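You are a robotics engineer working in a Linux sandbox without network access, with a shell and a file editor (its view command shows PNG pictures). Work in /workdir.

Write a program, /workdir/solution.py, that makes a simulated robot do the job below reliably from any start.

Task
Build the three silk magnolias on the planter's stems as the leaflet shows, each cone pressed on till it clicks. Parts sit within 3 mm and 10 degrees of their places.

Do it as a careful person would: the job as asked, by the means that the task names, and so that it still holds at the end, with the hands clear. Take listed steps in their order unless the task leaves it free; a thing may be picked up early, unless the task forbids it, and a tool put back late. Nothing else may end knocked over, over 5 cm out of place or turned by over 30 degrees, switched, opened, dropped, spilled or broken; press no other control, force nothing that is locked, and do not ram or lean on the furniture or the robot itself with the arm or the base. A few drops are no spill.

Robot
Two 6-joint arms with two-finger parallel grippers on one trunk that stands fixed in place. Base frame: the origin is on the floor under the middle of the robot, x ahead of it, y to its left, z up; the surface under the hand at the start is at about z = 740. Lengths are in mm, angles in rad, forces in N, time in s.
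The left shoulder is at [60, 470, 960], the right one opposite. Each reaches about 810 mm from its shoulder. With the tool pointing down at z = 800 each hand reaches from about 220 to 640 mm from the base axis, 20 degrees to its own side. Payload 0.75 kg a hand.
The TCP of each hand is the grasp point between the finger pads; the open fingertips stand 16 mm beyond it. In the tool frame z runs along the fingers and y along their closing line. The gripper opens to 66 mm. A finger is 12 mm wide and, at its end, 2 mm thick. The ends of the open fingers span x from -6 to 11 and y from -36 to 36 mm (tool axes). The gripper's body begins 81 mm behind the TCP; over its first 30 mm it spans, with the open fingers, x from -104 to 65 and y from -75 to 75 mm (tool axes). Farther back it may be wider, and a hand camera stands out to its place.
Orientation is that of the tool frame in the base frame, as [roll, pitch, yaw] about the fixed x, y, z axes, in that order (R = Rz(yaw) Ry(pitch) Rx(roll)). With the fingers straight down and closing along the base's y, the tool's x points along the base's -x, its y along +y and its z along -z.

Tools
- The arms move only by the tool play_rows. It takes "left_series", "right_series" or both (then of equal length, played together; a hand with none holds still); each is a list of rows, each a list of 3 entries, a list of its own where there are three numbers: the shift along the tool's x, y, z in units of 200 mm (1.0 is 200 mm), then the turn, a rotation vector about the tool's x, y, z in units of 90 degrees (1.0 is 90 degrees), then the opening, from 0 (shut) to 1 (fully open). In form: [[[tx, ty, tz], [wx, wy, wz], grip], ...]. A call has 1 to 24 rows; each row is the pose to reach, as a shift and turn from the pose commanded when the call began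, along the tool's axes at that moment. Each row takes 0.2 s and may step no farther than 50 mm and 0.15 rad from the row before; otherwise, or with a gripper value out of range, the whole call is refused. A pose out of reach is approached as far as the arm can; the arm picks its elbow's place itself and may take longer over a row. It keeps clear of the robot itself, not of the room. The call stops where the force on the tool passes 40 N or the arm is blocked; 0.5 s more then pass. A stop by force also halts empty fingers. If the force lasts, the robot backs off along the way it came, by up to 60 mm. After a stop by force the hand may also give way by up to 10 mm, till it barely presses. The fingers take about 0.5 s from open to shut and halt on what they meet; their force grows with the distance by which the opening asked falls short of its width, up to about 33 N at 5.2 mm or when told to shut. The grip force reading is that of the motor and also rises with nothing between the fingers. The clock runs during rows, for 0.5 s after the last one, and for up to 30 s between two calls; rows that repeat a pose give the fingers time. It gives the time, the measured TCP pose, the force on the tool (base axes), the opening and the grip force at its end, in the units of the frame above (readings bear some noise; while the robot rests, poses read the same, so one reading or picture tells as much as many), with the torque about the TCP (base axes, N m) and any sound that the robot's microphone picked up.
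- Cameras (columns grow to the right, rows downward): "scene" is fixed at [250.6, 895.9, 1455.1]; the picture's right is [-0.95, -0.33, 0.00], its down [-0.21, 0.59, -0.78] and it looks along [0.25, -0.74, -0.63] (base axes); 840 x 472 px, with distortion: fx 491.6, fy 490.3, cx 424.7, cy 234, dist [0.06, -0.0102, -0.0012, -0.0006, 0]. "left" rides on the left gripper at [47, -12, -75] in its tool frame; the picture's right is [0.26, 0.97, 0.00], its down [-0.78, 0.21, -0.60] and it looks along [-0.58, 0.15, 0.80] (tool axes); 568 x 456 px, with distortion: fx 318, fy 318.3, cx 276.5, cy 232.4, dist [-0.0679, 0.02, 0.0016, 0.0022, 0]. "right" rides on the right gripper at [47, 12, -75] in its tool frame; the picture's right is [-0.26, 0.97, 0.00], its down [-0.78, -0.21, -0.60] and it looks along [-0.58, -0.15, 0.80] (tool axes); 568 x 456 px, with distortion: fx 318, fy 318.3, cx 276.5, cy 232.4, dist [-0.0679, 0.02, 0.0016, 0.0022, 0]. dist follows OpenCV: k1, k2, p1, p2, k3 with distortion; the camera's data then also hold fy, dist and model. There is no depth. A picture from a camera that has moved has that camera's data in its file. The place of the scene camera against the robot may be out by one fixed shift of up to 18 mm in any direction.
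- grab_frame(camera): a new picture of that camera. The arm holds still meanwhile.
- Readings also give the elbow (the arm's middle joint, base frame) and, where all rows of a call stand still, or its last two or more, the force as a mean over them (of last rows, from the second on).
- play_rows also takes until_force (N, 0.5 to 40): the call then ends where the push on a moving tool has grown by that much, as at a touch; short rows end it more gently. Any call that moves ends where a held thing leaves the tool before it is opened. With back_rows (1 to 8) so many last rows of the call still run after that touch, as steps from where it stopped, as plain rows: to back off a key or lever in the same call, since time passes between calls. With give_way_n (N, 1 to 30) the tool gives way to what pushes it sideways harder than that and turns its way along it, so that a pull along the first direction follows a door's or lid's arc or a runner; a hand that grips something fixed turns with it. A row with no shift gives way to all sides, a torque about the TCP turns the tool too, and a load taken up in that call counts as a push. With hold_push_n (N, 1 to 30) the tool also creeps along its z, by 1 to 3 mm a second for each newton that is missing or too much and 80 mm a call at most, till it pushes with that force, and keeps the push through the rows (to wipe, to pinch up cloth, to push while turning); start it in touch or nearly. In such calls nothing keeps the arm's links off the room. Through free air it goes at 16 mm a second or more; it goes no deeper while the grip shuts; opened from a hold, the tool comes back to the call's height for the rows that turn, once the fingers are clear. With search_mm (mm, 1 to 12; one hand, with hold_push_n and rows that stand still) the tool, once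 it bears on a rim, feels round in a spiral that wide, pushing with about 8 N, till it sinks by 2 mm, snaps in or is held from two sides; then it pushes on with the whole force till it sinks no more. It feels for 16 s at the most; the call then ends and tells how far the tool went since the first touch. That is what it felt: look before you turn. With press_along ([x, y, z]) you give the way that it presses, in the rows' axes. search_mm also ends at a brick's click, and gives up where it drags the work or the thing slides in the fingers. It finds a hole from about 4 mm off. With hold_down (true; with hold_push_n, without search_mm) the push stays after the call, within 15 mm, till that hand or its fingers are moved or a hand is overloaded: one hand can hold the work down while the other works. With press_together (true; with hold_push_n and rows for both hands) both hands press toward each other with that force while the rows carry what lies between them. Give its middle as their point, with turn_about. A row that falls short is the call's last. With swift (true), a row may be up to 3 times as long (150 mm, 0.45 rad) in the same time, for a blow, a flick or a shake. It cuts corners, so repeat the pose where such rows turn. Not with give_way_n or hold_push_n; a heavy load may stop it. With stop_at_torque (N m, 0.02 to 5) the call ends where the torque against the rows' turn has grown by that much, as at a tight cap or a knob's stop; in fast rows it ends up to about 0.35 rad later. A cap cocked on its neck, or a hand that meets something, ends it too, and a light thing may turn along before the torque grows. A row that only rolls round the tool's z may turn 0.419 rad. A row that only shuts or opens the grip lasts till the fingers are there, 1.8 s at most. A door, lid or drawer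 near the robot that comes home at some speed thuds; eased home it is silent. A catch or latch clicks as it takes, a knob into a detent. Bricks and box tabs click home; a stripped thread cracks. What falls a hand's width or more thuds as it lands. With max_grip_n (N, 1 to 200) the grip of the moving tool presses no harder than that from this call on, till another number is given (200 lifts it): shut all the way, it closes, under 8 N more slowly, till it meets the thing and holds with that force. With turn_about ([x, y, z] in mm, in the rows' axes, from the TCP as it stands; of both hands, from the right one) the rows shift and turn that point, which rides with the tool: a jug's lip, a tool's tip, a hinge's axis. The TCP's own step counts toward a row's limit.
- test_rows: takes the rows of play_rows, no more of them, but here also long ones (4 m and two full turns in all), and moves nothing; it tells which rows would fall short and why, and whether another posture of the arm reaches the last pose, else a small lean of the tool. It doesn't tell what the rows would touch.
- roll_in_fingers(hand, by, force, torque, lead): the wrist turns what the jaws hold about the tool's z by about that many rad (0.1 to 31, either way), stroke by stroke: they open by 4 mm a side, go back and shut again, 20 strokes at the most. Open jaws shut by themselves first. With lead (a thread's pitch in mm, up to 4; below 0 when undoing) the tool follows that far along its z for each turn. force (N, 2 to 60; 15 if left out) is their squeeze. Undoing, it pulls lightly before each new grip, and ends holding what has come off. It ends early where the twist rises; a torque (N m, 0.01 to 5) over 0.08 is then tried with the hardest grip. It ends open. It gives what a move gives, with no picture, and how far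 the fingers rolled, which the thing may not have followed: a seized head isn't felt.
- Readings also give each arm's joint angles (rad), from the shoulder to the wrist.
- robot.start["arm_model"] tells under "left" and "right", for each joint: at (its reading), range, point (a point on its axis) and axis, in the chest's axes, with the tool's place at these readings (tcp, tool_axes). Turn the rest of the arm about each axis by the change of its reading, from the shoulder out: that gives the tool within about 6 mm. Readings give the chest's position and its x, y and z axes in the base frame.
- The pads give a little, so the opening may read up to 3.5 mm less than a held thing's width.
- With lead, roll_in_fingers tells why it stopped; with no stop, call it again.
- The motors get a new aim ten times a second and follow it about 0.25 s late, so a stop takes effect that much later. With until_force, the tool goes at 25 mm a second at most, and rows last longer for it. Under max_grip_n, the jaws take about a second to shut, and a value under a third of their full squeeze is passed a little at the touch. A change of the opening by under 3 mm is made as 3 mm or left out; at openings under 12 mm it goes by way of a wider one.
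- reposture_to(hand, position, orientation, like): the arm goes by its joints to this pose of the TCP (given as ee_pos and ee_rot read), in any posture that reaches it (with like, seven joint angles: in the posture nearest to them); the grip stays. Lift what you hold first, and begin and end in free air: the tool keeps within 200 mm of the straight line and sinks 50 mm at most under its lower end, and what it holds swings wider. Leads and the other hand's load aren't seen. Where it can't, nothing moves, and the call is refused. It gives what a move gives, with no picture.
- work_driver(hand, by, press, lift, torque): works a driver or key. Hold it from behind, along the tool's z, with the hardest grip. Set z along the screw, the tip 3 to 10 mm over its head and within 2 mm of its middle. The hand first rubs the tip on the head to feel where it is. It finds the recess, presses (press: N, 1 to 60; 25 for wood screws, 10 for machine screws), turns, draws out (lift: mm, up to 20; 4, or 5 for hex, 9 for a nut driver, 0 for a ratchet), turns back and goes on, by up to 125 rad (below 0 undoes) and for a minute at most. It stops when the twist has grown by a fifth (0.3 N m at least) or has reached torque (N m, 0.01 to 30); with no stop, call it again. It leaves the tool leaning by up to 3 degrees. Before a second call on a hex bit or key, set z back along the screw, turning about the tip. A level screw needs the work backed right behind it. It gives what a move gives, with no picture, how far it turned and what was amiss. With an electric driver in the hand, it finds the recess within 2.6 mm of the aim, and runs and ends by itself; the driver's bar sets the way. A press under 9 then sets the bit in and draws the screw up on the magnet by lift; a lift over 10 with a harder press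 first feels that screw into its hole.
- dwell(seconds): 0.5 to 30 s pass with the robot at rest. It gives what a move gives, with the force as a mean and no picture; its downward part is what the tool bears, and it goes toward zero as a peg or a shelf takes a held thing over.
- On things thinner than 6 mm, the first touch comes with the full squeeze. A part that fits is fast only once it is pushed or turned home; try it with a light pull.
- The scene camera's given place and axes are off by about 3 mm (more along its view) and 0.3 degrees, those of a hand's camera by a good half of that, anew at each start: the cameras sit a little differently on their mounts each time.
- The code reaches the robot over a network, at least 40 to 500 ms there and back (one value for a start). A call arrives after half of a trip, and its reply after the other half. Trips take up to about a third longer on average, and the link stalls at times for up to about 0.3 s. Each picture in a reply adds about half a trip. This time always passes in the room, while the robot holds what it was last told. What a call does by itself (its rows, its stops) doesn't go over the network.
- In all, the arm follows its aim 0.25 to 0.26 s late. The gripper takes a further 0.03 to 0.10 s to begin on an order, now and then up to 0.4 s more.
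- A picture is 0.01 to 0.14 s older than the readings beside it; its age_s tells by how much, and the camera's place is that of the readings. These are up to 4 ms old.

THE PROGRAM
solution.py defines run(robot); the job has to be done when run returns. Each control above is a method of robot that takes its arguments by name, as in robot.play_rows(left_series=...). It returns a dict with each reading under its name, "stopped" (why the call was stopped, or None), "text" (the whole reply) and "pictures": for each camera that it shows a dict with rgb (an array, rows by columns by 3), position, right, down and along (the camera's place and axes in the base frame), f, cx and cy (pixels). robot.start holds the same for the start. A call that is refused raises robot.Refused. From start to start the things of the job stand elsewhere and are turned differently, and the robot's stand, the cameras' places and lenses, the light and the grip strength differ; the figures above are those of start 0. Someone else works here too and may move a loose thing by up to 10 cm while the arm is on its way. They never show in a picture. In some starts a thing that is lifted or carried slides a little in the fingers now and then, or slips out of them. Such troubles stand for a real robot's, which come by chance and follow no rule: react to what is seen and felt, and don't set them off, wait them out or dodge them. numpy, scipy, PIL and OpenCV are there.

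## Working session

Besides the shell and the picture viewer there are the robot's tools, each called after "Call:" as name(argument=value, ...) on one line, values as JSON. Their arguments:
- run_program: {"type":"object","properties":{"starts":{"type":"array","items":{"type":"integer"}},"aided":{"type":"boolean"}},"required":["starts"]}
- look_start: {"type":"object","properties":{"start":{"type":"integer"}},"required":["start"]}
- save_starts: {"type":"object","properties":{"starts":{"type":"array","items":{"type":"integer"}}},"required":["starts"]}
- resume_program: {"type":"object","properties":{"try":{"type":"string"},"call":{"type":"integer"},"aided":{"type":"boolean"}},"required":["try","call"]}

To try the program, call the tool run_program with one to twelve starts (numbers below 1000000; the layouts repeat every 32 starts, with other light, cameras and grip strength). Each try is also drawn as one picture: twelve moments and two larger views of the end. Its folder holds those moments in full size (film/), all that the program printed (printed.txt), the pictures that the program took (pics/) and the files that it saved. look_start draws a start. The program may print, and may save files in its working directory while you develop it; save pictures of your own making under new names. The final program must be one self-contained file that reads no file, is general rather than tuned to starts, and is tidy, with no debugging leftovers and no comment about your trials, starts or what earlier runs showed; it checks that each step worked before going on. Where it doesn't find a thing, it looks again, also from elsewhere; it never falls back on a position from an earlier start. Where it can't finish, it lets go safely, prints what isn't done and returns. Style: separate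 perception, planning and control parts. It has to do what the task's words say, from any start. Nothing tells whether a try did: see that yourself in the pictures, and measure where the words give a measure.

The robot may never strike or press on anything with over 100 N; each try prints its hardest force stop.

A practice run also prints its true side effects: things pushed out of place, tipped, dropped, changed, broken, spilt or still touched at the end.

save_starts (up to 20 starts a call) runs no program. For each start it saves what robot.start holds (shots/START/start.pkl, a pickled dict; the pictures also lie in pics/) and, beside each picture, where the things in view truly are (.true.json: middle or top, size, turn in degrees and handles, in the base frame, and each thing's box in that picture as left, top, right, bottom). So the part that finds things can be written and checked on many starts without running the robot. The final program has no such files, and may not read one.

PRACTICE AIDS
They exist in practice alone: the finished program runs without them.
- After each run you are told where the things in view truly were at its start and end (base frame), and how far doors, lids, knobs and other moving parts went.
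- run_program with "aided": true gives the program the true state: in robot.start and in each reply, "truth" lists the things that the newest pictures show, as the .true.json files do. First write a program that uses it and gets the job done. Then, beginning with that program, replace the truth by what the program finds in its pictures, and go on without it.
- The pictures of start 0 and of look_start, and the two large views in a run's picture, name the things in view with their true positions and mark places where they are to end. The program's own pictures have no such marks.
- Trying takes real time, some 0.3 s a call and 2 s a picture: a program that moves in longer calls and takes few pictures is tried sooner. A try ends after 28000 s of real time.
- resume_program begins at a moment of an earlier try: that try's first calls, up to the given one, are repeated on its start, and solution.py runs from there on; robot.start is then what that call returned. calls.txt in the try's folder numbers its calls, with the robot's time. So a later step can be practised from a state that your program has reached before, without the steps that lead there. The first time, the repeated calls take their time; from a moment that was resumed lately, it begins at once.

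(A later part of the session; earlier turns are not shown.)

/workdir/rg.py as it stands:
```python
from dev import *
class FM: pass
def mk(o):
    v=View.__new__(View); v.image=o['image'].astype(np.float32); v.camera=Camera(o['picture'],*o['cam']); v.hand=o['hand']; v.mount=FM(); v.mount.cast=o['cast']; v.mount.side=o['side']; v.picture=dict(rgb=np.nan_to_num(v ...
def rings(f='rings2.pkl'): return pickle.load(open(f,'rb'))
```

```bash
cd /workdir; cat src/40_scene.py src/32_planter.py exp/rec.py dev.py
```

```text
# =============================================================================
# Perception: the whole scene
# =============================================================================

class Ground:
    """Where the table is bare, and how high whatever else there is may stand."""

    STEP = 5.0
    CLUTTER = 25.0      # the height granted to unknown things
    SLOPE = 2.5         # of the leaflet, which leans back from its lower edge

    def __init__(self):
        self.grid = level_grid(WORK_LOW, WORK_HIGH, self.STEP, TABLE)
        self.wood = np.zeros(self.grid.shape[:2], bool)
        self.known = self.wood.copy()
        self.unseen = np.ones(self.wood.shape)      # how much a place wants another look
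        self._derive()

    def add_view(self, view, planter):
        tints, eye = view.tints(self.grid), view.camera.origin
        self.wood |= ndimage.binary_opening(is_wood(tints) & (unit(eye - self.grid)[..., 2] > 0.45), np.ones((4, 4)))
        self.unseen[np.isfinite(tints[0]) & good_sight(eye, self.grid) & planter.shows(eye, self.grid)] *= 0.35
        self._derive()

    def doubt(self, place, radius, weight):
        """Asks for another look round a place."""
        near = np.linalg.norm((self.grid - place)[..., :2], axis=-1) < radius
        self.unseen[near] = np.maximum(self.unseen[near], weight)

    def wanted_points(self):
        """Points all over the table, and how much each wants another look."""
        on_table = (ndimage.distance_transform_edt(~self.wood) * self.STEP < 55) & (self.height < TABLE + 100)
        weights = cv2.blur(self.unseen * np.where(on_table, 1.0, 0.02), (5, 5))
        return self.grid[2::5, 2::5].reshape(-1, 3), weights[2::5, 2::5].ravel()

    def add_blocks(self, blocks):
        """Notes that the table is hidden by known things only round these blocks."""
        self.known |= nearest_block(self.grid, blocks) < 15
        self._derive()

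    def _derive(self):
        foreign = ndimage.binary_opening(np.pad(~(self.wood | self.known), 3, "edge"), np.ones((3, 3)))
        foreign = foreign[3:-3, 3:-3]
        self.level = ~foreign & ndimage.binary_fill_holes(ndimage.binary_closing(self.wood, np.ones((3, 3))))
        flanked = (self.wood.cumsum(1) > 0) & (self.wood[:, ::-1].cumsum(1)[:, ::-1] > 0)
        behind = foreign & (flanked | ~self.wood.any(1, keepdims=True)) & (self.grid[..., 0] > 640)
        behind[-1] = True
        labels, _ = ndimage.label(ndimage.binary_opening(np.pad(behind, 6, "edge"), np.ones((7, 7)))[6:-6, 6:-6])
        leaflet = np.isin(labels, labels[-1][labels[-1] > 0])
        rise = self.SLOPE * self.STEP * np.cumsum(leaflet, axis=0)
        self.height = TABLE + ndimage.maximum_filter(np.maximum(self.CLUTTER * foreign, rise), 3)

    def cells(self, points):
        index = np.round((points[..., :2] - WORK_LOW) / self.STEP).astype(int)
        return tuple(np.moveaxis(np.clip(index, 0, np.array(self.wood.shape) - 1), -1, 0))


def block_distance(x, y, block):
    """Level distances to an upright block with round corners, which is given as
    (x, y, yaw, half length, half width, corner radius, top)."""
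    at_x, at_y, yaw, length, width, radius, _ = map(float, block)
    dx, dy, c, s = x - at_x, y - at_y, float(np.cos(yaw)), float(np.sin(yaw))
    along, across = np.maximum(abs(dx * c + dy * s) - length, 0), np.maximum(abs(dy * c - dx * s) - width, 0)
    return np.sqrt(along ** 2 + across ** 2) - radius


def nearest_block(points, blocks):
    """Level distances from points to the nearest of some blocks."""
    x, y = (points[..., k].astype(np.float32) for k in range(2))
    return np.min([block_distance(x, y, block) for block in blocks], axis=0)


def part_block(part):
    radius = {LEAF: 16.5, CONE: 8.0}.get(part.kind, part.kind.radius)
    top = part.middle[2] + 12 if part.kind is CONE else part.origin[2] + part.kind.height
    return (*part.middle[:2], part.yaw, part.kind.radius - radius, 0.0, radius, top)


def box_block(pose):
    return (*pose, *Planter.BOX[:2], 0.0, TABLE + Planter.BOX[2])


def planter_blocks(planter, without_stem=None):
    """The box, the stems and, with a margin as a touch would spin them, the parts on the stems."""
    blocks = [box_block(planter.pose)]
    for stem in STEMS:
        if stem:
            bend = planter.collar(stem) - 22 * stem * planter.axes[:, 0]
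            blocks.append((*bend[:2], planter.pose[2], 22.0, 0.0, 4.0, TABLE + 95))
        if stem != without_stem:
            blocks.append((*planter.tip(stem)[:2], 0.0, 0.0, 0.0, 8.0, planter.tip(stem)[2]))
            blocks.extend(np.add(part_block(part), [0, 0, 0, 0, 0, 6, 4]) for part in planter.parts(stem))
    return blocks


@dataclass
class Scene:
    """Where everything is, as far as the pictures have shown."""
    planter: Planter = None
    loose: list = field(default_factory=list)       # the parts that lie about
    ground: Ground = field(default_factory=Ground)

    def blocks(self, without_part=None, without_stem=None):
        return ([part_block(part) for part in self.loose if part is not without_part]
                + (planter_blocks(self.planter, without_stem) if self.planter else []))

    def missing(self):
        """How many parts of each sort are still wanted and not known to lie anywhere."""
        return (Counter(part.sort for stem in STEMS for part in self.planter.wanted(stem))
                - Counter(part.sort for part in self.loose))

    def forget(self, part):
        self.loose.remove(part)
        self.ground.doubt(part.middle, 130, 10.0)

    def forget_gone(self, view, but=None):
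        """Forgets the parts at whose places a picture shows the bare table."""
        for part in list(self.loose):
            if part is not but and good_sight(view.camera.origin, part.middle) and is_gone(view, part):
                self.forget(part)

    def note_parts(self, seen):
        """Brings the list of loose parts up to date with the parts that have just been seen."""
        def distance(a, b):
            return np.linalg.norm(a.middle - b.middle)

        for part in seen:
            twins = [old for old in self.loose if distance(old, part) < 12]
            stale = [old for old in self.loose if old.sort == part.sort and distance(old, part) < 130
                     and all(distance(old, other) >= 12 for other in seen)]
            if twins:
                if twins[0].sort == part.sort:
                    twins[0].origin, twins[0].axes = part.origin, part.axes
            elif self.missing()[part.sort]:
                self.loose.append(part)
            elif stale:
                self.loose[self.loose.index(min(stale, key=lambda old: distance(old, part)))] = part
        self.ground.add_blocks(self.blocks())


# =============================================================================
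# Perception: the planter
# =============================================================================

STEMS = (-1, 1, 0)      # in the order they are served: the tall middle flower would be in the way


@dataclass
class Planter:
    """Its place and turn, and how many layers each of its stems bears."""
    pose: np.ndarray        # x, y, yaw
    layers: dict = field(default_factory=lambda: dict.fromkeys(STEMS, 0))
    confirmed: bool = False     # measured afresh since the last part went on

    BOX = (140.0, 42.5, 57.0)       # half length, half width, height
    SOIL = (131.9, 34.35, 56.2)
    STEM_SPACING = 124.0
    PIN_LENGTH = 55.0

    @property
    def axes(self):
        return rot_z(self.pose[2])

    @property
    def foot(self):
        return np.array([*self.pose[:2], TABLE])

    def collar(self, stem):
        return self.foot + self.axes @ [self.STEM_SPACING * stem, 0.0, 115.0 if stem else 160.0]

    def tip(self, stem):
        return self.collar(stem) + UP * self.PIN_LENGTH

    def place(self, stem, kind):
        """The part of this kind on this stem, as the leaflet shows it: the middle flower is the pink
        one, and the tips of the leaves and petals point along the planter."""
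        seat = self.collar(stem) + UP * sum(below.hub for below in LAYERS[:LAYERS.index(kind)])
        return Part(kind, stem == 0 and kind in (WIDE, NARROW), seat, self.axes)

    def add_layer(self, stem):
        self.layers[stem] += 1
        self.confirmed = False

    def parts(self, stem):
        return [self.place(stem, kind) for kind in LAYERS[:self.layers[stem]]]

    def wanted(self, stem):
        return [self.place(stem, kind) for kind in LAYERS[self.layers[stem]:]]

    def shows(self, eye, points):
        """Which points the box and the flowers leave in view from `eye`."""
        share = np.maximum(TABLE + self.SOIL[2] - points[..., 2:], 0) / (eye[..., 2:] - points[..., 2:])
        at_rim = (points + share * (eye - points) - self.foot) @ self.axes
        clear = (share[..., 0] < 1e-3) | (abs(at_rim[..., :2]) > np.add(self.BOX[:2], 8)).any(-1)
        for stem in STEMS:
            if self.layers[stem]:
                clear &= np.linalg.norm(np.cross(unit(points - eye), self.collar(stem) + UP * 25 - eye), axis=-1) > 55
        return clear

    def fit(self, views):
        """Fits the pose to the edges of the soil."""
        def model(pose):
            planter = Planter(pose, self.layers)
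            corners = np.array([[1, 1, 1], [1, -1, 1], [-1, -1, 1], [-1, 1, 1]]) * self.SOIL
            return [Outline(planter.foot + corners @ planter.axes.T, darkness,
                            lambda view, points: planter.shows(view.camera.origin, points))]

        return fit_outlines(views, model, self.pose, [10, 10, 0.1], (10, 6, 4, 3, 2))


def seek_planter(views):
    """The rough pose (x, y, yaw) of the oblong of dark soil."""
    step = 4.0
    grid = level_grid(WORK_LOW, WORK_HIGH, step, TABLE + Planter.SOIL[2])
    tints = np.stack([view.tints(grid) for view in views], 1)
    soil = (is_green(tints).sum(0) - is_wood(tints).sum(0)) / (np.isfinite(tints[0]).sum(0) + 0.5)
    cells = level_grid((-144, -144), (145, 145), step, 0.0)
    best = (-np.inf, None)
    for yaw in deg(np.arange(0, 180, 3)):
        inside = (abs(cells @ rot_z(yaw))[..., :2] < Planter.SOIL[:2]).all(-1)
        score = cv2.filter2D(soil, -1, inside / inside.sum(), borderType=cv2.BORDER_CONSTANT)
        if score.max() > best[0]:
            best = score.max(), np.array([*grid.reshape(-1, 3)[np.argmax(score), :2], yaw])
    return best[1]


def find_planter(views, before=None):
    """The planter that the pictures show, or None; its stems keep the names they had `before`."""
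    guesses = [Planter(seek_planter(views))]
    if before:
        guesses[0].pose[2] = before.pose[2] + wrap(guesses[0].pose[2] - before.pose[2], np.pi)
        guesses = [Planter(guesses[0].pose, before.layers), before]
    best = max((guess.fit(views) for guess in guesses), key=lambda fit: fit.found)
    return Planter(best.values, guesses[0].layers) if best.share > 0.5 and best.found > 100 else None


def find_pin_through_hole(view, expected):
    """The tip of a pin, a dark spot in the hole of the part that is held just over it; or None."""
    grid = level_grid(expected - 6, expected + 6, 0.2, expected[2])
    light = np.nan_to_num(view.tints(grid)[0], nan=3.0)
    radius = np.hypot(*np.mgrid[-14:15, -14:15]) * 0.2
    spot, halo = radius < 1.4, (radius > 2.1) & (radius < 2.8)
    depth = cv2.filter2D(light, -1, halo / halo.sum() - spot / spot.sum())
    depth[np.linalg.norm(grid - expected, axis=2) > 2.7] = 0
    return grid.reshape(-1, 3)[np.argmax(depth)] if depth.max() > 0.6 else None


def find_pin_over_stamens(view, expected):
    """The tip of a pin that stands out of a stamen ring near `expected`, or None."""
    def disc(shift):
        return [Outline(expected + [*shift, 0] + lathe([(9.1, -9.0)], 32))]

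    def pin(shift):
        return [Outline(expected + [*shift, 0] + lathe([(3.0, -8.0), (3.0, -2.6), (1.9, 0.0)]), blueness,
                        lambda _, points: points[:, 2] > expected[2] - 6.5)]

    grid = level_grid(expected - 20, expected + 20, 0.5, expected[2] - 9)
    yellow = ndimage.binary_fill_holes(is_yellow(view.tints(grid)))
    if not 180 < yellow.sum() / 4 < 650:
        return None
    ring = fit_outlines([view], disc, (grid[yellow].mean(0) - expected)[:2], [3, 3], (6, 4, 3, 2), 2.0)
    tip = fit_outlines([view], pin, ring.values, [1, 1], (4, 3, 2), 1.5, 3.0)
    if ring.share < 0.6:
        return None
    return expected + [*(0.3 * ring.values + 0.7 * tip.values if tip.share > 0.6 else ring.values), 0]
import pickle as _pickle, traceback as _tb
np.set_printoptions(precision=2,suppress=True,linewidth=200)
class Rec:
    """dev only: logs every call"""
    def __init__(s,robot): s._r=robot; s.start=robot.start; s.Refused=robot.Refused; s.log=[('start',{},s.strip(robot.start))]; s.truth=None
    def strip(s,d): return {**d,'pictures':{c:{k:v for k,v in p.items() if k!='rgb'} for c,p in d.get('pictures',{}).items()}}
    def __getattr__(s,name):
        f=getattr(s._r,name)
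        def g(**k):
            try: d=f(**k)
            except s.Refused as e: s.log.append((name,k,{'refused':str(e)})); raise
            s.log.append((name,k,s.strip(d)))
            if name=='grab_frame': s.truth=d.get('truth')
            else: s.t=d.get('t')
            if d.get('stopped') or d.get('heard'): note('EVENT',d.get('stopped'),d.get('heard'))
            return d
        return g
    def dump(s): _pickle.dump(s.log,open('log.pkl','wb'))
_R=None; _J=None; _S={}
def note(*a): open('notes.txt','a').write('%d %.0f '%(len(_R.log)-1,getattr(_R,'t',0) or 0)+' '.join(map(str,a))+'\n')
def _wrap(owner,name,after=None,before=None):
    g=globals(); f=g[name] if owner is None else getattr(owner,name)
    def w(*a,**k):
        if before: before(*a,**k)
        r=f(*a,**k)
        if after: after(r,*a,**k)
        return r
    g.__setitem__(name,w) if owner is None else setattr(owner,name,w)
def _near(p):
    T=[t for t in (_R.truth or []) if p.kind.name in t['name']]
    if not T: return ''
    t=min(T,key=lambda t:np.linalg.norm(t['centre']-p.middle))
    return 'TRUE d%s yaw%.0f tilt%s'%(np.round(t['centre']-p.middle),np.degrees(wrap(deg(t['yaw'])-p.yaw,2*np.pi/(p.kind.lobes or 1))),t['tilt'])
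def _state():
    _S[len(_R.log)-1]=dict(errors={s:a.mount.errors.copy() for s,a in _J.arms.items()},planter=(_J.scene.planter.pose.copy(),dict(_J.scene.planter.layers)),loose=[(p.kind.name,p.pink,p.origin,p.axes) for p in _J.scene.loose],wood=np.packbits(_J.scene.ground.wood),known=np.packbits(_J.scene.ground.known))
_H={}
def _fh(r,v,h):
    _H[len(_R.log)-1]=(h.part.kind.name,h.part.pink,h.origin,h.axes)
    note('  hold',None if r is None else (np.round(r.origin+r.axes[:,2]*r.part.kind.hub/2-h.origin-h.axes[:,2]*h.part.kind.hub/2,1),'%.1f'%np.degrees(log_rot(r.axes@h.axes.T)[1])),'w',_J.arms[v.mount.side].width,_near((r or h).part_at(*v.hand)))
_wrap(None,'fit_hold',_fh)
_wrap(None,'refind',lambda r,v,p:note('  refind',r and (np.round(r.middle-p.middle,1)[:2],'%.0f'%np.degrees(wrap(r.yaw-p.yaw))),_near(r or p)))
_wrap(None,'find_pin_through_hole',lambda r,v,e:note('  pin',None if r is None else np.round(r-e,1)[:2]))
_wrap(None,'find_pin_over_stamens',lambda r,v,e:note('  pinS',None if r is None else np.round(r-e,1)[:2]))
_wrap(None,'find_yaw_on_pin',lambda r,g:note('  turn %.0f'%np.degrees(wrap(r-g[-1][1].yaw)),['%.0f (%.2f)'%(np.degrees(a),b) for a,b in (find_spin(*p) for p in zip(g,g[1:]))],_near(g[-1][1])))
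_wrap(None,'calibrate',lambda r,*a:note('calibrated',len(r),np.percentile(r,[50,90])))
_wrap(None,'find_planter',lambda r,v,b=None:note('planter',len(v),r and r.pose,r and r.fit(v).found,r and '%.2f'%r.fit(v).share,[(t['centre'],t['yaw'],t['tilt']) for t in _R.truth or [] if t['name']=='stem planter']))
_wrap(Hand,'carry_out',None,lambda h,m:(_state(),note('MOVE',m.part,np.round(m.part.middle[:2]),m.side,np.degrees([m.azimuth,m.tilt]),'->',m.stem if m.stem is not None else np.round(m.goal.middle[:2]),'%.1f'%m.cost)))
_wrap(Hand,'shift',lambda r,h,s:note('  shifted',h.scene.planter.pose),lambda h,s:(_state(),note('SHIFT',s.side,s.stem,s.way,h.scene.planter.pose,s.poses[-1])))
_wrap(Hand,'lower',lambda r,h,o,a:note('  lower',np.round(h.held.origin-o,1)))
_wrap(Hand,'enter',lambda r,h,s,a:note('  entered',np.round(h.held.origin-h.tip(s),1),'pinerr',h.pin_errors.get(s)))
_wrap(Arm,'sink',lambda r,a,d,f=0:f and note('  sink',np.round(_J.hands[a.side].held.origin-_J.hands[a.side].tip(_J.hands[a.side].move.stem),1),'elbow %.2f'%a.q[2]))
_wrap(Arm,'push',lambda r,a,f:note('  push',f[2],np.round(a.pose[0]+a.pose[1]@PAD,1),a.reply[a.side+'_wrist_force']))
_wrap(Job,'look_at',lambda r,j,*a:note('look',r[0].mount.side,np.round(r[0].camera.origin),'missing',[(k.name,p,n) for (k,p),n in j.scene.missing().items()]))
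_print=print
def print(*a): note('PRINT',*a); _print(len(_R.log)-1,*a)
_wrap(Arm,'grip',lambda r,a,o:o==0 and note('  grip',a.width,np.round(a.pose[0]+a.pose[1]@PAD,1)))
def _job(r,j,robot):
    global _J; _J=j
_wrap(Job,'__init__',_job)
_run=run
def run(robot):
    global _R
    _R=Rec(robot)
    try: _run(_R); note('END')
    except Exception: note('CRASH',_tb.format_exc()); raise
    finally: _R.dump(); _pickle.dump((_S,_H),open('state.pkl','wb'))
import os,glob,pickle,json,sys,time
exec(''.join(open(f).read() for f in sorted(glob.glob('/workdir/src/*.py'))))
np.set_printoptions(precision=2,suppress=True,linewidth=200)
def start(s): return pickle.load(open(f'/workdir/shots/{s%32}/start.pkl','rb'))
def truth(s):
    T={}
    for c in ('scene','left','right'):
        for t in json.load(open(f'/workdir/shots/{s%32}/pics/000_{c}.true.json'))['things']: T[(t['name'],tuple(t['centre']))]=t
    return list(T.values())
def save(name,rgb): cv2.imwrite('/workdir/v/'+name+'.png',np.ascontiguousarray(rgb[...,::-1] if rgb.ndim==3 else rgb))
def tile(ims,cols):
    ims=[np.dstack([i]*3) if i.ndim==2 else i for i in ims]
    H=max(i.shape[0] for i in ims);W=max(i.shape[1] for i in ims)
    ims=[cv2.copyMakeBorder(i.astype(np.uint8),0,H-i.shape[0],0,W-i.shape[1],0) for i in ims]
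    while len(ims)%cols: ims.append(np.zeros_like(ims[0]))
    return np.vstack([np.hstack(ims[i:i+cols]) for i in range(0,len(ims),cols)])
def picture(run,L,i):
    s=L[i][1]['camera']; p=dict(L[i][2]['pictures'][s])
    if 'rgb' not in p: p['rgb']=cv2.imread(sorted(glob.glob(f'/workdir/runs/{run}/pics/*.png'),key=lambda f:int(os.path.basename(f).split('_')[0]))[3+sum(l[0]=='grab_frame' for l in L[:i])])[...,::-1].copy()
    return p
def load(run,which=None):
    """log, mounts, {index: View} (the survey and the given indices)"""
    L=pickle.load(open(glob.glob(f'/workdir/runs/{run}/log.pkl')[0],'rb')); M={s:Mount(s,L[0][2]) for s in SIDES}; V={}; n_=0
    for i,(n,k,d) in enumerate(L):
        if n in('play_rows','start','reposture_to','dwell') and 'refused' not in d: last=d
        if n=='grab_frame' and k['camera']!='scene':
            s=k['camera']; M[s].compare(d['pictures'][s],*read_pose(last,s)); n_+=1
            if n_<=18 or which is None or i in which:
                v=V[i]=View(picture(run,L,i),M[s],last[s+'_grip_width']); v.last=last; v.index=i; v.truth=d.get('truth')
    for s in SIDES: balance_colours(M[s],[v for v in V.values() if v.mount.side==s][:9])
    if os.path.exists(f'/workdir/runs/{run}/state.pkl'):
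        S=pickle.load(open(f'/workdir/runs/{run}/state.pkl','rb'))[0]
        if S:
            for s in SIDES: M[s].errors=S[min(S)]['errors'][s]
    for v in V.values(): v.locate()
    return L,M,V
def state(run): return pickle.load(open(f'/workdir/runs/{run}/state.pkl','rb'))
KINDS={k.name:k for k in LAYERS}
def crop(v,p,r=60,z=3):
    c=v.camera.project(np.array(p,float)); M_=np.array([[z,0,z*(r-c[0])],[0,z,z*(r-c[1])]],float)
    return cv2.warpAffine(np.asarray(v.picture['rgb']),M_,(2*r*z,2*r*z),flags=cv2.INTER_CUBIC)
def show_logs(x): return np.clip(np.exp(np.nan_to_num(x))-6,0,255).astype(np.uint8)
import os
def align(G,s):
    """rigid 2D transform truth->map"""
    T=[t for t in truth(s) if 'ring' in t['name'] or 'leaf ' in t['name']]
    P=np.array([np.mean([h.place[:2] for h in g],0) for g in G if len(g)>2]); TP=np.array([min(T,key=lambda t:np.linalg.norm(p-t['centre'][:2]))['centre'][:2] for p in P])
    ok=np.linalg.norm(P-TP,axis=1)<20; P,TP=P[ok],TP[ok]
    a,b=TP-TP.mean(0),P-P.mean(0); ang=np.arctan2((a[:,0]*b[:,1]-a[:,1]*b[:,0]).sum(),(a*b).sum()); R=rot_z(ang)[:2,:2]
    f=lambda p:(np.array(p)[...,:2]-TP.mean(0))@R.T+P.mean(0)
    return f,ang,(f(TP)-P).std()
```

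```bash
cd /workdir; cat src/10_kinematics.py src/50_room.py; grep -n "^def \|^class \|    def " src/20_camera.py; cat hd.py tr.py
```

```text
# =============================================================================
# Geometry and kinematics
# =============================================================================

UP = np.array([0.0, 0.0, 1.0])
TABLE = 740.0
WORK_LOW, WORK_HIGH = (230.0, -520.0), (850.0, 620.0)     # the corners of the table area in reach
SIDES = ("left", "right")
SHOULDER = {"left": np.array([60.0, 470.0, 960.0]), "right": np.array([60.0, -470.0, 960.0])}
UPPER_ARM = np.array([59.55, 0.0, 300.0])
FOREARM = 300.0
HAND = 199.7
# The joint ranges that plans may use: inside the stops, and off the stretched elbow and wrist.
JOINT_LOW = np.array([-2.0, -1.6, 0.42, -2.7, 0.22, -2.95])
JOINT_HIGH = np.array([2.0, 1.2, 2.75, 2.7, 2.08, 2.95])
# The ranges that no command may leave.
STOP_LOW = np.array([-3.03, -1.8, 0.28, -3.03, 0.05, -3.03])
STOP_HIGH = np.array([3.03, 1.215, 3.08, 3.03, 2.18, 3.03])
deg = np.radians


def unit(v):
    return v / np.linalg.norm(v, axis=-1, keepdims=True)


def wrap(angle, period=2 * np.pi):
    return (angle + period / 2) % period - period / 2


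def heading(angle):
    """The level unit vector(s) that point along this angle."""
    angle = np.asarray(angle, float)
    return np.stack([np.cos(angle), np.sin(angle), np.zeros_like(angle)], -1)


def bearing(v):
    return np.arctan2(v[..., 1], v[..., 0])


def rot_z(angle):
    c, s = np.cos(angle), np.sin(angle)
    out = np.zeros(np.shape(angle) + (3, 3))
    out[..., 0, 0], out[..., 0, 1], out[..., 1, 0], out[..., 1, 1], out[..., 2, 2] = c, -s, s, c, 1
    return out


def rot_y(angle):
    c, s = np.cos(angle), np.sin(angle)
    out = np.zeros(np.shape(angle) + (3, 3))
    out[..., 0, 0], out[..., 0, 2], out[..., 2, 0], out[..., 2, 2], out[..., 1, 1] = c, s, -s, c, 1
    return out


def rot_vec(v):
    return Rotation.from_rotvec(v).as_matrix()


def log_rot(matrix):
    return Rotation.from_matrix(matrix).as_rotvec()


def turn(matrix, v):
    """Applies rotation(s) to vector(s)."""
    return np.einsum("...ij,...j->...i", matrix, v)


def hand_axes(azimuth, tilt):
    """Tool axes with a level closing line, the camera on the `azimuth` side and the fingers
    swung from straight down toward that side by `tilt` (so the camera is on top if tilt > 0)."""
    return rot_z(azimuth) @ rot_y(-np.asarray(tilt, float)) @ np.diag([1.0, -1.0, -1.0])


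def joint_margin(q):
    """How far q lies inside the usable joint ranges (negative outside or out of reach)."""
    return np.minimum(q - JOINT_LOW, JOINT_HIGH - q).min(-1)


class Chain:
    """The links of an arm whose shoulder has the given place and axes."""

    def __init__(self, shoulder, frame=np.eye(3)):
        self.shoulder, self.frame = shoulder, frame

    def links(self, q):
        """Elbow, wrist and tool position and the tool's axes for joint angles q (..., 6)."""
        q = np.asarray(q, float)
        axes = self.frame @ rot_z(q[..., 0]) @ rot_y(q[..., 1])
        elbow = self.shoulder + axes @ UPPER_ARM
        axes = axes @ rot_y(q[..., 2])
        wrist = elbow + FOREARM * axes[..., 2]
        axes = axes @ rot_z(q[..., 3]) @ rot_y(q[..., 4]) @ rot_z(q[..., 5])
        return elbow, wrist, wrist + HAND * axes[..., 2], axes

    def forward(self, q):
        return self.links(q)[2:]

    def inverse(self, position, axes):
        """Joint angles (elbow up, wrist bent down) for tool pose(s); stretched where out of reach."""
        wrist = (position - HAND * axes[..., 2] - self.shoulder) @ self.frame
        upper = np.linalg.norm(UPPER_ARM)
        lean = np.arctan2(UPPER_ARM[0], UPPER_ARM[2])
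        cosine = ((wrist ** 2).sum(-1) - upper ** 2 - FOREARM ** 2) / (2 * upper * FOREARM)
        bend = np.arccos(np.clip(cosine, -1, 1))
        waist = bearing(wrist)
        shoulder = (np.arctan2(np.hypot(wrist[..., 0], wrist[..., 1]), wrist[..., 2]) - lean
                    - np.arctan2(FOREARM * np.sin(bend), upper + FOREARM * np.cos(bend)))
        elbow = bend + lean
        rest = np.swapaxes(self.frame @ rot_z(waist) @ rot_y(shoulder + elbow), -1, -2) @ axes
        return np.stack([waist, shoulder, elbow, np.arctan2(rest[..., 1, 2], rest[..., 0, 2]),
                         np.arccos(np.clip(rest[..., 2, 2], -1, 1)),
                         np.arctan2(rest[..., 2, 1], -rest[..., 2, 0])], -1)

    def jacobian(self, q, point):
        """How a point that rides with the tool moves with each joint (3 x 6, mm per rad)."""
        elbow, wrist, _, axes = self.links(q)
        waist = self.frame @ rot_z(q[0])
        forearm = waist @ rot_y(q[1] + q[2])
        pivots = np.array([self.shoulder, self.shoulder, elbow, wrist, wrist, wrist])
        hinges = np.array([waist[:, 2], waist[:, 1], waist[:, 1], forearm[:, 2],
                           (forearm @ rot_z(q[3]))[:, 1], axes[:, 2]])
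        return np.cross(hinges, point - pivots).T

    def gravity_load(self, q):
        """The rough torque of the arm's own weight about each joint (N m)."""
        elbow, wrist, _, axes = self.links(q)
        masses = ((0.8, (self.shoulder + elbow) / 2, 2), (0.75, (elbow + wrist) / 2, 3),
                  (0.8, wrist + axes @ [-10.0, 0.0, 90.0], 6))
        load = np.zeros(6)
        for mass, centre, joints in masses:
            load[:joints] -= 9.81e-3 * mass * self.jacobian(q, centre)[2, :joints]
        return load


# =============================================================================
# Planning: room for the arm
# =============================================================================

# Balls that cover the hand, as (x, y, z, radius) in tool axes; a finger's y counts from its inner face.
FINGER_BALLS = np.array([[-3.5, 1, 14, 3.5], [3.5, 1, 14, 3.5], [-2, 4, 4, 6], [4, 4, 4, 6], [0, 7, -10, 9],
                         [7, 7, -10, 9], [4, 12, -28, 14], [14, 12, -28, 14], [8, 18, -50, 20],
                         [22, 18, -50, 20], [10, 22, -70, 24]])
BODY_BALLS = np.array([[50, 14, -84, 29], [0, 52, -102, 30], [0, 20, -102, 30], [-45, 5, -105, 28],
                       [-82, 3, -102, 27], [-98, 15, -87, 12], [-98, 15, -117, 12], [-75, 15, -87, 12],
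                       [0, 8, -145, 45], [0, 3, -200, 44]])
FOREARM_RADIUS = 38.0
# The robot's own deck and the feet of its arms, as blocks.
ROBOT_BLOCKS = [(0, 0, 0, 205, 700, 0, 826), (60, 470, 0, 0, 0, 100, 1010), (60, -470, 0, 0, 0, 100, 1010)]


class Room:
    """Tells how far the arm stays from everything."""

    AMPLE = 30.0

    def __init__(self, scene, without_part=None, without_stem=None):
        self.blocks = np.array(scene.blocks(without_part, without_stem) + ROBOT_BLOCKS)
        self.ground = scene.ground

    def clearance(self, chain, q, opening, load=None):
        """The least gap, up to AMPLE, for each posture in q (n, 6); `load` adds balls in tool axes."""
        half = np.concatenate([FINGER_BALLS + [0, opening / 2, 0, 0], BODY_BALLS])
        balls = np.concatenate([half, half * [1, -1, 1, 1]] + ([] if load is None else [load]))
        elbow, wrist, position, axes = chain.links(q)
        forearm = wrist[:, None] + (elbow - wrist)[:, None] * np.linspace(0.15, 0.75, 5)[:, None]
        centres = np.concatenate([position[:, None] + balls[:, :3] @ np.swapaxes(axes, 1, 2), forearm], 1)
        radii = np.r_[balls[:, 3], [FOREARM_RADIUS] * 5]
        bottoms = centres[..., 2] - radii
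        fingertips = np.r_[balls[:, 2] > 0, [False] * 5]
        gaps = bottoms - self.ground.height[self.ground.cells(centres)] + 20 * fingertips
        gaps = np.minimum(gaps, self.AMPLE).ravel()

        order = np.argsort(bottoms.ravel())
        x, y, z = (centres[..., k].ravel()[order].astype(np.float32) for k in range(3))
        bottoms, radii = bottoms.ravel()[order], radii[order % len(radii)]
        for block in self.blocks.tolist():
            low = np.searchsorted(bottoms, block[6] + self.AMPLE)
            span = sum(block[3:6]) + radii.max() + self.AMPLE
            near = np.flatnonzero((abs(x[:low] - block[0]) < span) & (abs(y[:low] - block[1]) < span))
            if len(near):
                beside = np.maximum(block_distance(x[near], y[near], block), 0)
                distances = np.sqrt(beside ** 2 + np.maximum(z[near] - block[6], 0) ** 2) - radii[near]
                gaps[order[near]] = np.minimum(gaps[order[near]], distances)
        return gaps.reshape(len(q), -1).min(1)


def find_route(chain, room, start, goal, opening, load=None):
    """Postures that lead from start to goal, straight in joint space, well clear of everything."""
    def detours(q):
        position, axes = chain.forward(q)
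        back = unit((chain.shoulder - position) * [1, 1, 0])
        options = np.array([chain.inverse(position + back * retreat + UP * max(height - position[2], 0), axes)
                            for retreat in (0, 60, 160) for height in (0, 900, 1010, 1050)])
        return np.unique(options[joint_margin(options) > -0.03], axis=0)

    def travel(a, b):
        return abs((b - a) * [600, 600, 400, 150, 200, 120]).max(-1)

    def leg(a, b):
        steps = np.linspace(a, b, int(travel(a, b) / 14) + 2)
        return room.clearance(chain, steps, opening, load), np.linspace(0, travel(a, b), len(steps))

    def end_leg(end, via):
        """Near its ends a route may be as tight as the end itself."""
        gaps, run = leg(end, via)
        return (gaps - np.minimum(gaps[0] - 2 + growth * run, wanted)).min()

    for wanted, growth in ((22.0, 0.1), (10.0, 0.1), (3.0, 0.05), (0.0, 0.0)):
        outs, ins = ([via for via in [end, *detours(end)] if end_leg(end, via) >= 0] for end in (start, goal))
        pairs = sorted(((a, b) for a in outs for b in ins),
                       key=lambda ab: travel(start, ab[0]) + travel(*ab) + travel(ab[1], goal))
        for a, b in pairs:
            gaps, run = leg(a, b)
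            needed = np.minimum(np.minimum(gaps[0] + growth * run, gaps[-1] + growth * run[::-1]) - 2, wanted)
            if (gaps >= needed).all():
                route = [start, a, b, goal]
                return [q for last, q in zip(route, route[1:]) if travel(last, q) > 1] or [goal]
    return None
6:class Mount:
13:    def __init__(self, side, start):
21:    def compare(self, picture, position, axes):
34:    def reading_of(self, picture):
41:    def offsets(self):
45:    def place(self):
49:    def axes(self):
53:    def chain(self):
56:    def camera_pose(self, readings):
61:def read_pose(reply, side):
66:def picture_axes(picture):
71:class Camera:
74:    def __init__(self, picture, origin=None, axes=None):
81:    def _distort(self, xy):
89:    def project(self, points):
93:    def ray(self, pixels):
100:    def at_height(self, pixels, z):
105:def good_sight(origin, points):
112:class View:
119:    def __init__(self, picture, mount, opening):
133:    def locate(self):
139:    def rgb_at(self, pixels):
147:    def tints(self, points):
151:    def scale(self, point):
156:def to_tints(rgb):
164:def balance_colours(mount, views):
174:def is_wood(tints):
178:def is_green(tints):
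182:def is_leaf(tints):
186:def is_cream(tints):
190:def is_pink(tints):
194:def is_yellow(tints):
198:def darkness(rgb):
202:def greenness(rgb):
206:def blueness(rgb):
210:def circle(count):
214:def level_grid(low, high, step, z):
219:def lathe(profile, count=20):
225:class Outline:
232:def trace_outline(view, outline, reach, spacing):
270:class Fit:
276:    def share(self):
280:def fit_outlines(views, model, guess, leeway, reaches=(3, 2, 2), spacing=3.0, edge=6.0):
exec(open('dev.py').read())
import types
def holds(f='holds.pkl'):
    D=pickle.load(open(f,'rb'))
    for d in D:
        v=View.__new__(View); pic=dict(d['pic']); pic['cx']-=d['off'][0]; pic['cy']-=d['off'][1]
        v.image=d['im'].astype(np.float32); pic['rgb']=np.nan_to_num(v.image,nan=0).astype(np.uint8); v.picture=pic
        v.camera=Camera(pic,*d['cam']); v.hand=d['hand']; v.mount=types.SimpleNamespace(place=d['place'],cast=d['cast'])
        d['v']=v; d['h']=Hold(Part(KINDS[d['kind']],d['pink'],None,None),d['o'],d['a'])
    return D
def draw(d,h,r=45,z=3):
    v=d['v']; p=h.part_at(*v.hand); c=v.camera.project(d['h'].part_at(*v.hand).middle); im=crop(v,d['h'].part_at(*v.hand).middle,r,z)
    im=np.clip(im*(110/max(np.percentile(im,70),20)),0,255).astype(np.uint8)
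    for o in held_outlines(p):
        for q in v.camera.project(o.cloud[::2]): cv2.circle(im,tuple(((q-c+r)*z).astype(int)),1,(255,0,0),-1)
    cv2.putText(im,'%s %d'%(d['run'][1:].replace('start',''),d['i']),(2,12),0,.45,(255,255,255))
    return im
def tilt_of(d,h): 
    return np.degrees(np.arccos(h.part_at(*d['v'].hand).axes[2,2]))
import sys,re,glob
pat=sys.argv[2] if len(sys.argv)>2 else ''
n=int(sys.argv[3]) if len(sys.argv)>3 else 6
after=int(sys.argv[4]) if len(sys.argv)>4 else 0
for f in sorted(glob.glob(f'runs/{sys.argv[1]}/notes.txt')):
    L=[re.sub(r'array\(|\)|  +',lambda m:' ' if m[0][0]==' ' else '',l.rstrip())[:150] for l in open(f)]
    for i,l in enumerate(L):
        if ('PRINT' in l or 'CRASH' in l) and re.search(pat,l):
            j=max([k for k in range(i) if 'MOVE' in L[k] or 'SHIFT' in L[k]] or [0])
            print('--',f.split('/')[1]); print('\n'.join([L[j]]+[x for x in L[max(j+1,i-n):i+1+after] if 'EVENT stopped' not in x]))
```

```bash
cd /workdir; cat t7.py; cat t4.py | tail -30; sed -n 112,155p src/20_camera.py; sed -n 225,305p src/20_camera.py
```

```text
exec(open('t5.py').read().split("if __name__")[0])
import re
D=holds('cones.pkl'); rows=[]
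for d in D:
    if d['n']==1: first=d['h']
    if d['n']!=2 or d['t']['tilt']>45: continue
    notes=[l for l in open(f"runs/{d['run']}/notes.txt") if l[0].isdigit() and int(l.split()[0])>=d['i']]
    end=next(k for k,l in enumerate(notes+[' MOVE ']) if ' MOVE ' in l); seg=notes[:end]
    if not any('snap' in l for l in seg): continue
    nh=sum(' hold' in l for l in seg)
    if nh>1: continue
    num=lambda s:np.array([float(x) for x in re.findall(r'-?\d+\.?\d*',s)])
    ent=[l for l in seg if 'entered' in l][0]; e=num(ent.split('entered')[1].split(']')[0])
    hl=[l for l in seg if ' hold' in l][0]; dm=num(hl.split('array(')[1].split(')')[0])
    R=d['v'].hand[1]; used=d['h'].origin+dm; true=used-R.T@(e*[1,1,0])
    fwd=unit(R[:,2]*[1,1,0]); side=np.cross(UP,fwd)
    row=[]
    for o in (used,first.origin,fit_cone_hold(d['v'],first)[0].origin,fit_cone_hold(d['v'],first,(4,0.3,0.15,0.03),3.0)[0].origin): w=R@(o-true); row+=[w@fwd,w@side*(1 if d['v'].mount.place[1]>0 else -1)]
    rows.append(row)
rows=np.array(rows); print(len(rows)); print('mean',rows.mean(0)); print('std ',rows.std(0)); print('max ',abs(rows).max(0))
from rg import *
import re
A=[o for o in rings() if o['where']=='pin']; rng=np.random.default_rng(0)
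for k in (LEAF,WIDE,NARROW):
    R=[o for o in A if o['name']==k.name]; res=[];neg=[]
    for o in R:
        v=mk(o); pad=o['hand'][0]+o['hand'][1]@PAD
        p=Part(k,o['pink'],np.r_[pad[:2] if 0 else o['top'][:2]+rng.normal(0,.7,2),o['top'][2]-12],rot_z(deg(o['t']['yaw'])))
        res.append([*match_rims(v,p),o['share']])
        if abs(res[-1][0])>deg(3) or res[-1][1]<0.06: print('  ',o['run'],o['i'],'%.0f %.2f share %.2f'%(np.degrees(res[-1][0]),res[-1][1],o['share']),o['t']['centre'],(o['top']-pad).round())
        if k is not NARROW: neg.append(match_rims(v,Part(LAYERS[LAYERS.index(k)+1],False,p.origin+UP*12,p.axes))[1])
        else: neg.append(0)
    res=np.array(res); print(k.name,len(R),'err',np.percentile(abs(np.degrees(res[:,0])),[50,90,100]),'margin',np.percentile(res[:,1],[0,10,25,50]),'neg next',np.percentile(neg,[50,90,100]))
class View:
    """A picture of a hand camera."""

    # The corners of one finger in tool axes, with y counted from its inner face.
    FINGER = np.array([[7, 0, 16.5], [-6.5, 0, 16.5], [7, 3, 16.5], [-22.5, 7, -59], [16, 4, -30],
                       [26, 8, -45], [-17.5, 53, -60], [18, 34, -36], [22, 48, -60]])

    def __init__(self, picture, mount, opening):
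        self.picture, self.mount = picture, mount
        self.image = cv2.GaussianBlur(np.asarray(picture["rgb"], np.float32), (0, 0), 0.6)
        self.locate()
        fingers = np.zeros(self.image.shape[:2], np.uint8)
        own = Camera(picture, mount.place, mount.axes)
        for sign in (1, -1):
            corners = own.project((self.FINGER + [0, opening / 2, 0]) * [1, sign, 1])
            cv2.fillConvexPoly(fingers, cv2.convexHull(corners.astype(np.int32)), 1)
        near = cv2.dilate(fingers, np.ones((13, 13), np.uint8)) > 0
        dark = near & (self.image.max(2) < 70) & (np.ptp(self.image, axis=2) < 14) & (opening > 30)
        covered = cv2.erode(fingers, np.ones((9, 9), np.uint8)) | dark
        self.image[cv2.dilate(covered, np.ones((3, 3), np.uint8)) > 0] = np.nan

    def locate(self):
        """Works out the camera's pose under the present calibration."""
        self.reading = self.mount.reading_of(self.picture)
        self.hand = self.mount.chain.forward(self.reading + self.mount.offsets)
        self.camera = Camera(self.picture, *self.mount.camera_pose(self.reading))

    def rgb_at(self, pixels):
        """The colours at pixels (..., 2); NaN outside the picture and on the fingers."""
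        flat = pixels.reshape(-1, 2).astype(np.float32)
        rows = np.resize(flat, (len(flat) // 256 + 1, 256, 2))
        out = cv2.remap(self.image, rows, None, cv2.INTER_LINEAR,
                        borderMode=cv2.BORDER_CONSTANT, borderValue=(np.nan,) * 3)
        return out.reshape(-1, 3)[:len(flat)].reshape(pixels.shape[:-1] + (3,))

    def tints(self, points):
        """Light, redness and blueness (three arrays) where points (..., 3) show."""
        return np.moveaxis(to_tints(self.rgb_at(self.camera.project(points))) - self.mount.cast, -1, 0)

    def scale(self, point):
        """Pixels per mm at a point."""
        return self.camera.focal[0] / np.linalg.norm(point - self.camera.origin)


class Outline:
    """A convex body to be matched with edges in pictures."""
    cloud: np.ndarray
    contrast: object = None         # colours -> a value that is higher inside; None for any edge
    shown: object = None            # (view, points) -> which of the points can be seen


def trace_outline(view, outline, reach, spacing):
    """Seeks edges across a body's outline.

    Returns how to blend the cloud's points into the places that were tried, the outline's
    normals there, the edges' offsets in pixels and their strengths (0 if none, NaN if hidden)."""
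    pixels = view.camera.project(outline.cloud)
    hull = cv2.convexHull(pixels.astype(np.float32), returnPoints=False)[:, 0]
    after = np.roll(hull, -1)
    sides = pixels[after] - pixels[hull]
    lengths = np.linalg.norm(sides, axis=1) + 1e-9
    ends = np.cumsum(lengths)
    count = int(np.clip(ends[-1] / spacing, 24, 160))
    along = (np.arange(count) + 0.5) * ends[-1] / count
    side = np.searchsorted(ends, along)
    share = 1 - (ends[side] - along) / lengths[side]
    blend = np.zeros((count, len(pixels)))
    blend[np.arange(count), hull[side]] += 1 - share
    blend[np.arange(count), after[side]] += share
    points = blend @ outline.cloud
    normals = (sides / lengths[:, None])[side] @ [[0, -1], [1, 0]]
    steps = np.arange(-reach - 1, reach + 1.01, 0.5)
    rgb = view.rgb_at(view.camera.project(points)[:, None] + normals[:, None] * steps[:, None])
    if outline.contrast is None:
        drop = np.linalg.norm(rgb[:, :-2] - rgb[:, 2:], axis=2)
    else:
        drop = outline.contrast(rgb[:, :-2]) - outline.contrast(rgb[:, 2:])
    hidden = np.isnan(drop).any(1)
    if outline.shown is not None:
        hidden |= ~outline.shown(view, points)
    drop, steps = np.nan_to_num(drop), steps[1:-1]
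    best = np.argmax(drop[:, 1:-1] * np.exp(-0.3 * (steps[1:-1] / reach) ** 2), axis=1) + 1
    low, top, high = (drop[np.arange(count), best + k] for k in (-1, 0, 1))
    offsets = steps[best] + 0.25 * np.clip((low - high) / np.minimum(low + high - 2 * top, -1e-6), -1, 1)
    strengths = np.where((top >= low) & (top >= high), np.maximum(top, 0), 0)
    return blend, normals, offsets, np.where(hidden, np.nan, strengths)


@dataclass
class Fit:
    values: np.ndarray
    found: float            # how many of the places tried have an edge on the outline
    tried: int

    @property
    def share(self):
        return self.found / max(self.tried, 1)


def fit_outlines(views, model, guess, leeway, reaches=(3, 2, 2), spacing=3.0, edge=6.0):
    """Adjusts the values of model(values) -> [Outline] till the outlines lie on edges."""
    values, leeway = np.array(guess, float), np.array(leeway, float)
    for reach in reaches:
        outlines = model(values)
        nudged = [model(values + step) for step in np.diag(leeway * 1e-3)]
        slopes, offsets, strengths = [], [], []
        for view in views:
            for k, outline in enumerate(outlines):
                blend, normals, offset, strength = trace_outline(view, outline, reach, spacing)
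                clouds = np.array([outline.cloud] + [other[k].cloud for other in nudged])
                moved = (view.camera.project(blend @ clouds) * normals).sum(2)
                slopes.append((moved[1:] - moved[0]).T * 1e3)
                offsets.append(offset)
                strengths.append(strength)
        slopes, offsets, strengths = map(np.concatenate, (slopes, offsets, strengths))
        trust = np.nan_to_num(strengths ** 2 / (strengths ** 2 + edge ** 2))
        step = np.zeros(len(values))
        for tolerance in (reach / 2, reach / 4, 0.5, 0.5):
            weights = trust / (1 + ((offsets - slopes @ step) / tolerance) ** 2) ** 1.5
            normal = (slopes.T * weights) @ slopes + np.eye(len(values))
            step = np.linalg.solve(normal, (slopes.T * weights) @ offsets + (guess - values) / leeway)
        values = values + step * leeway
    on_edge = (abs(offsets - slopes @ step) < 1) & (strengths > edge)
    return Fit(values, on_edge.sum(), np.isfinite(strengths).sum())
```

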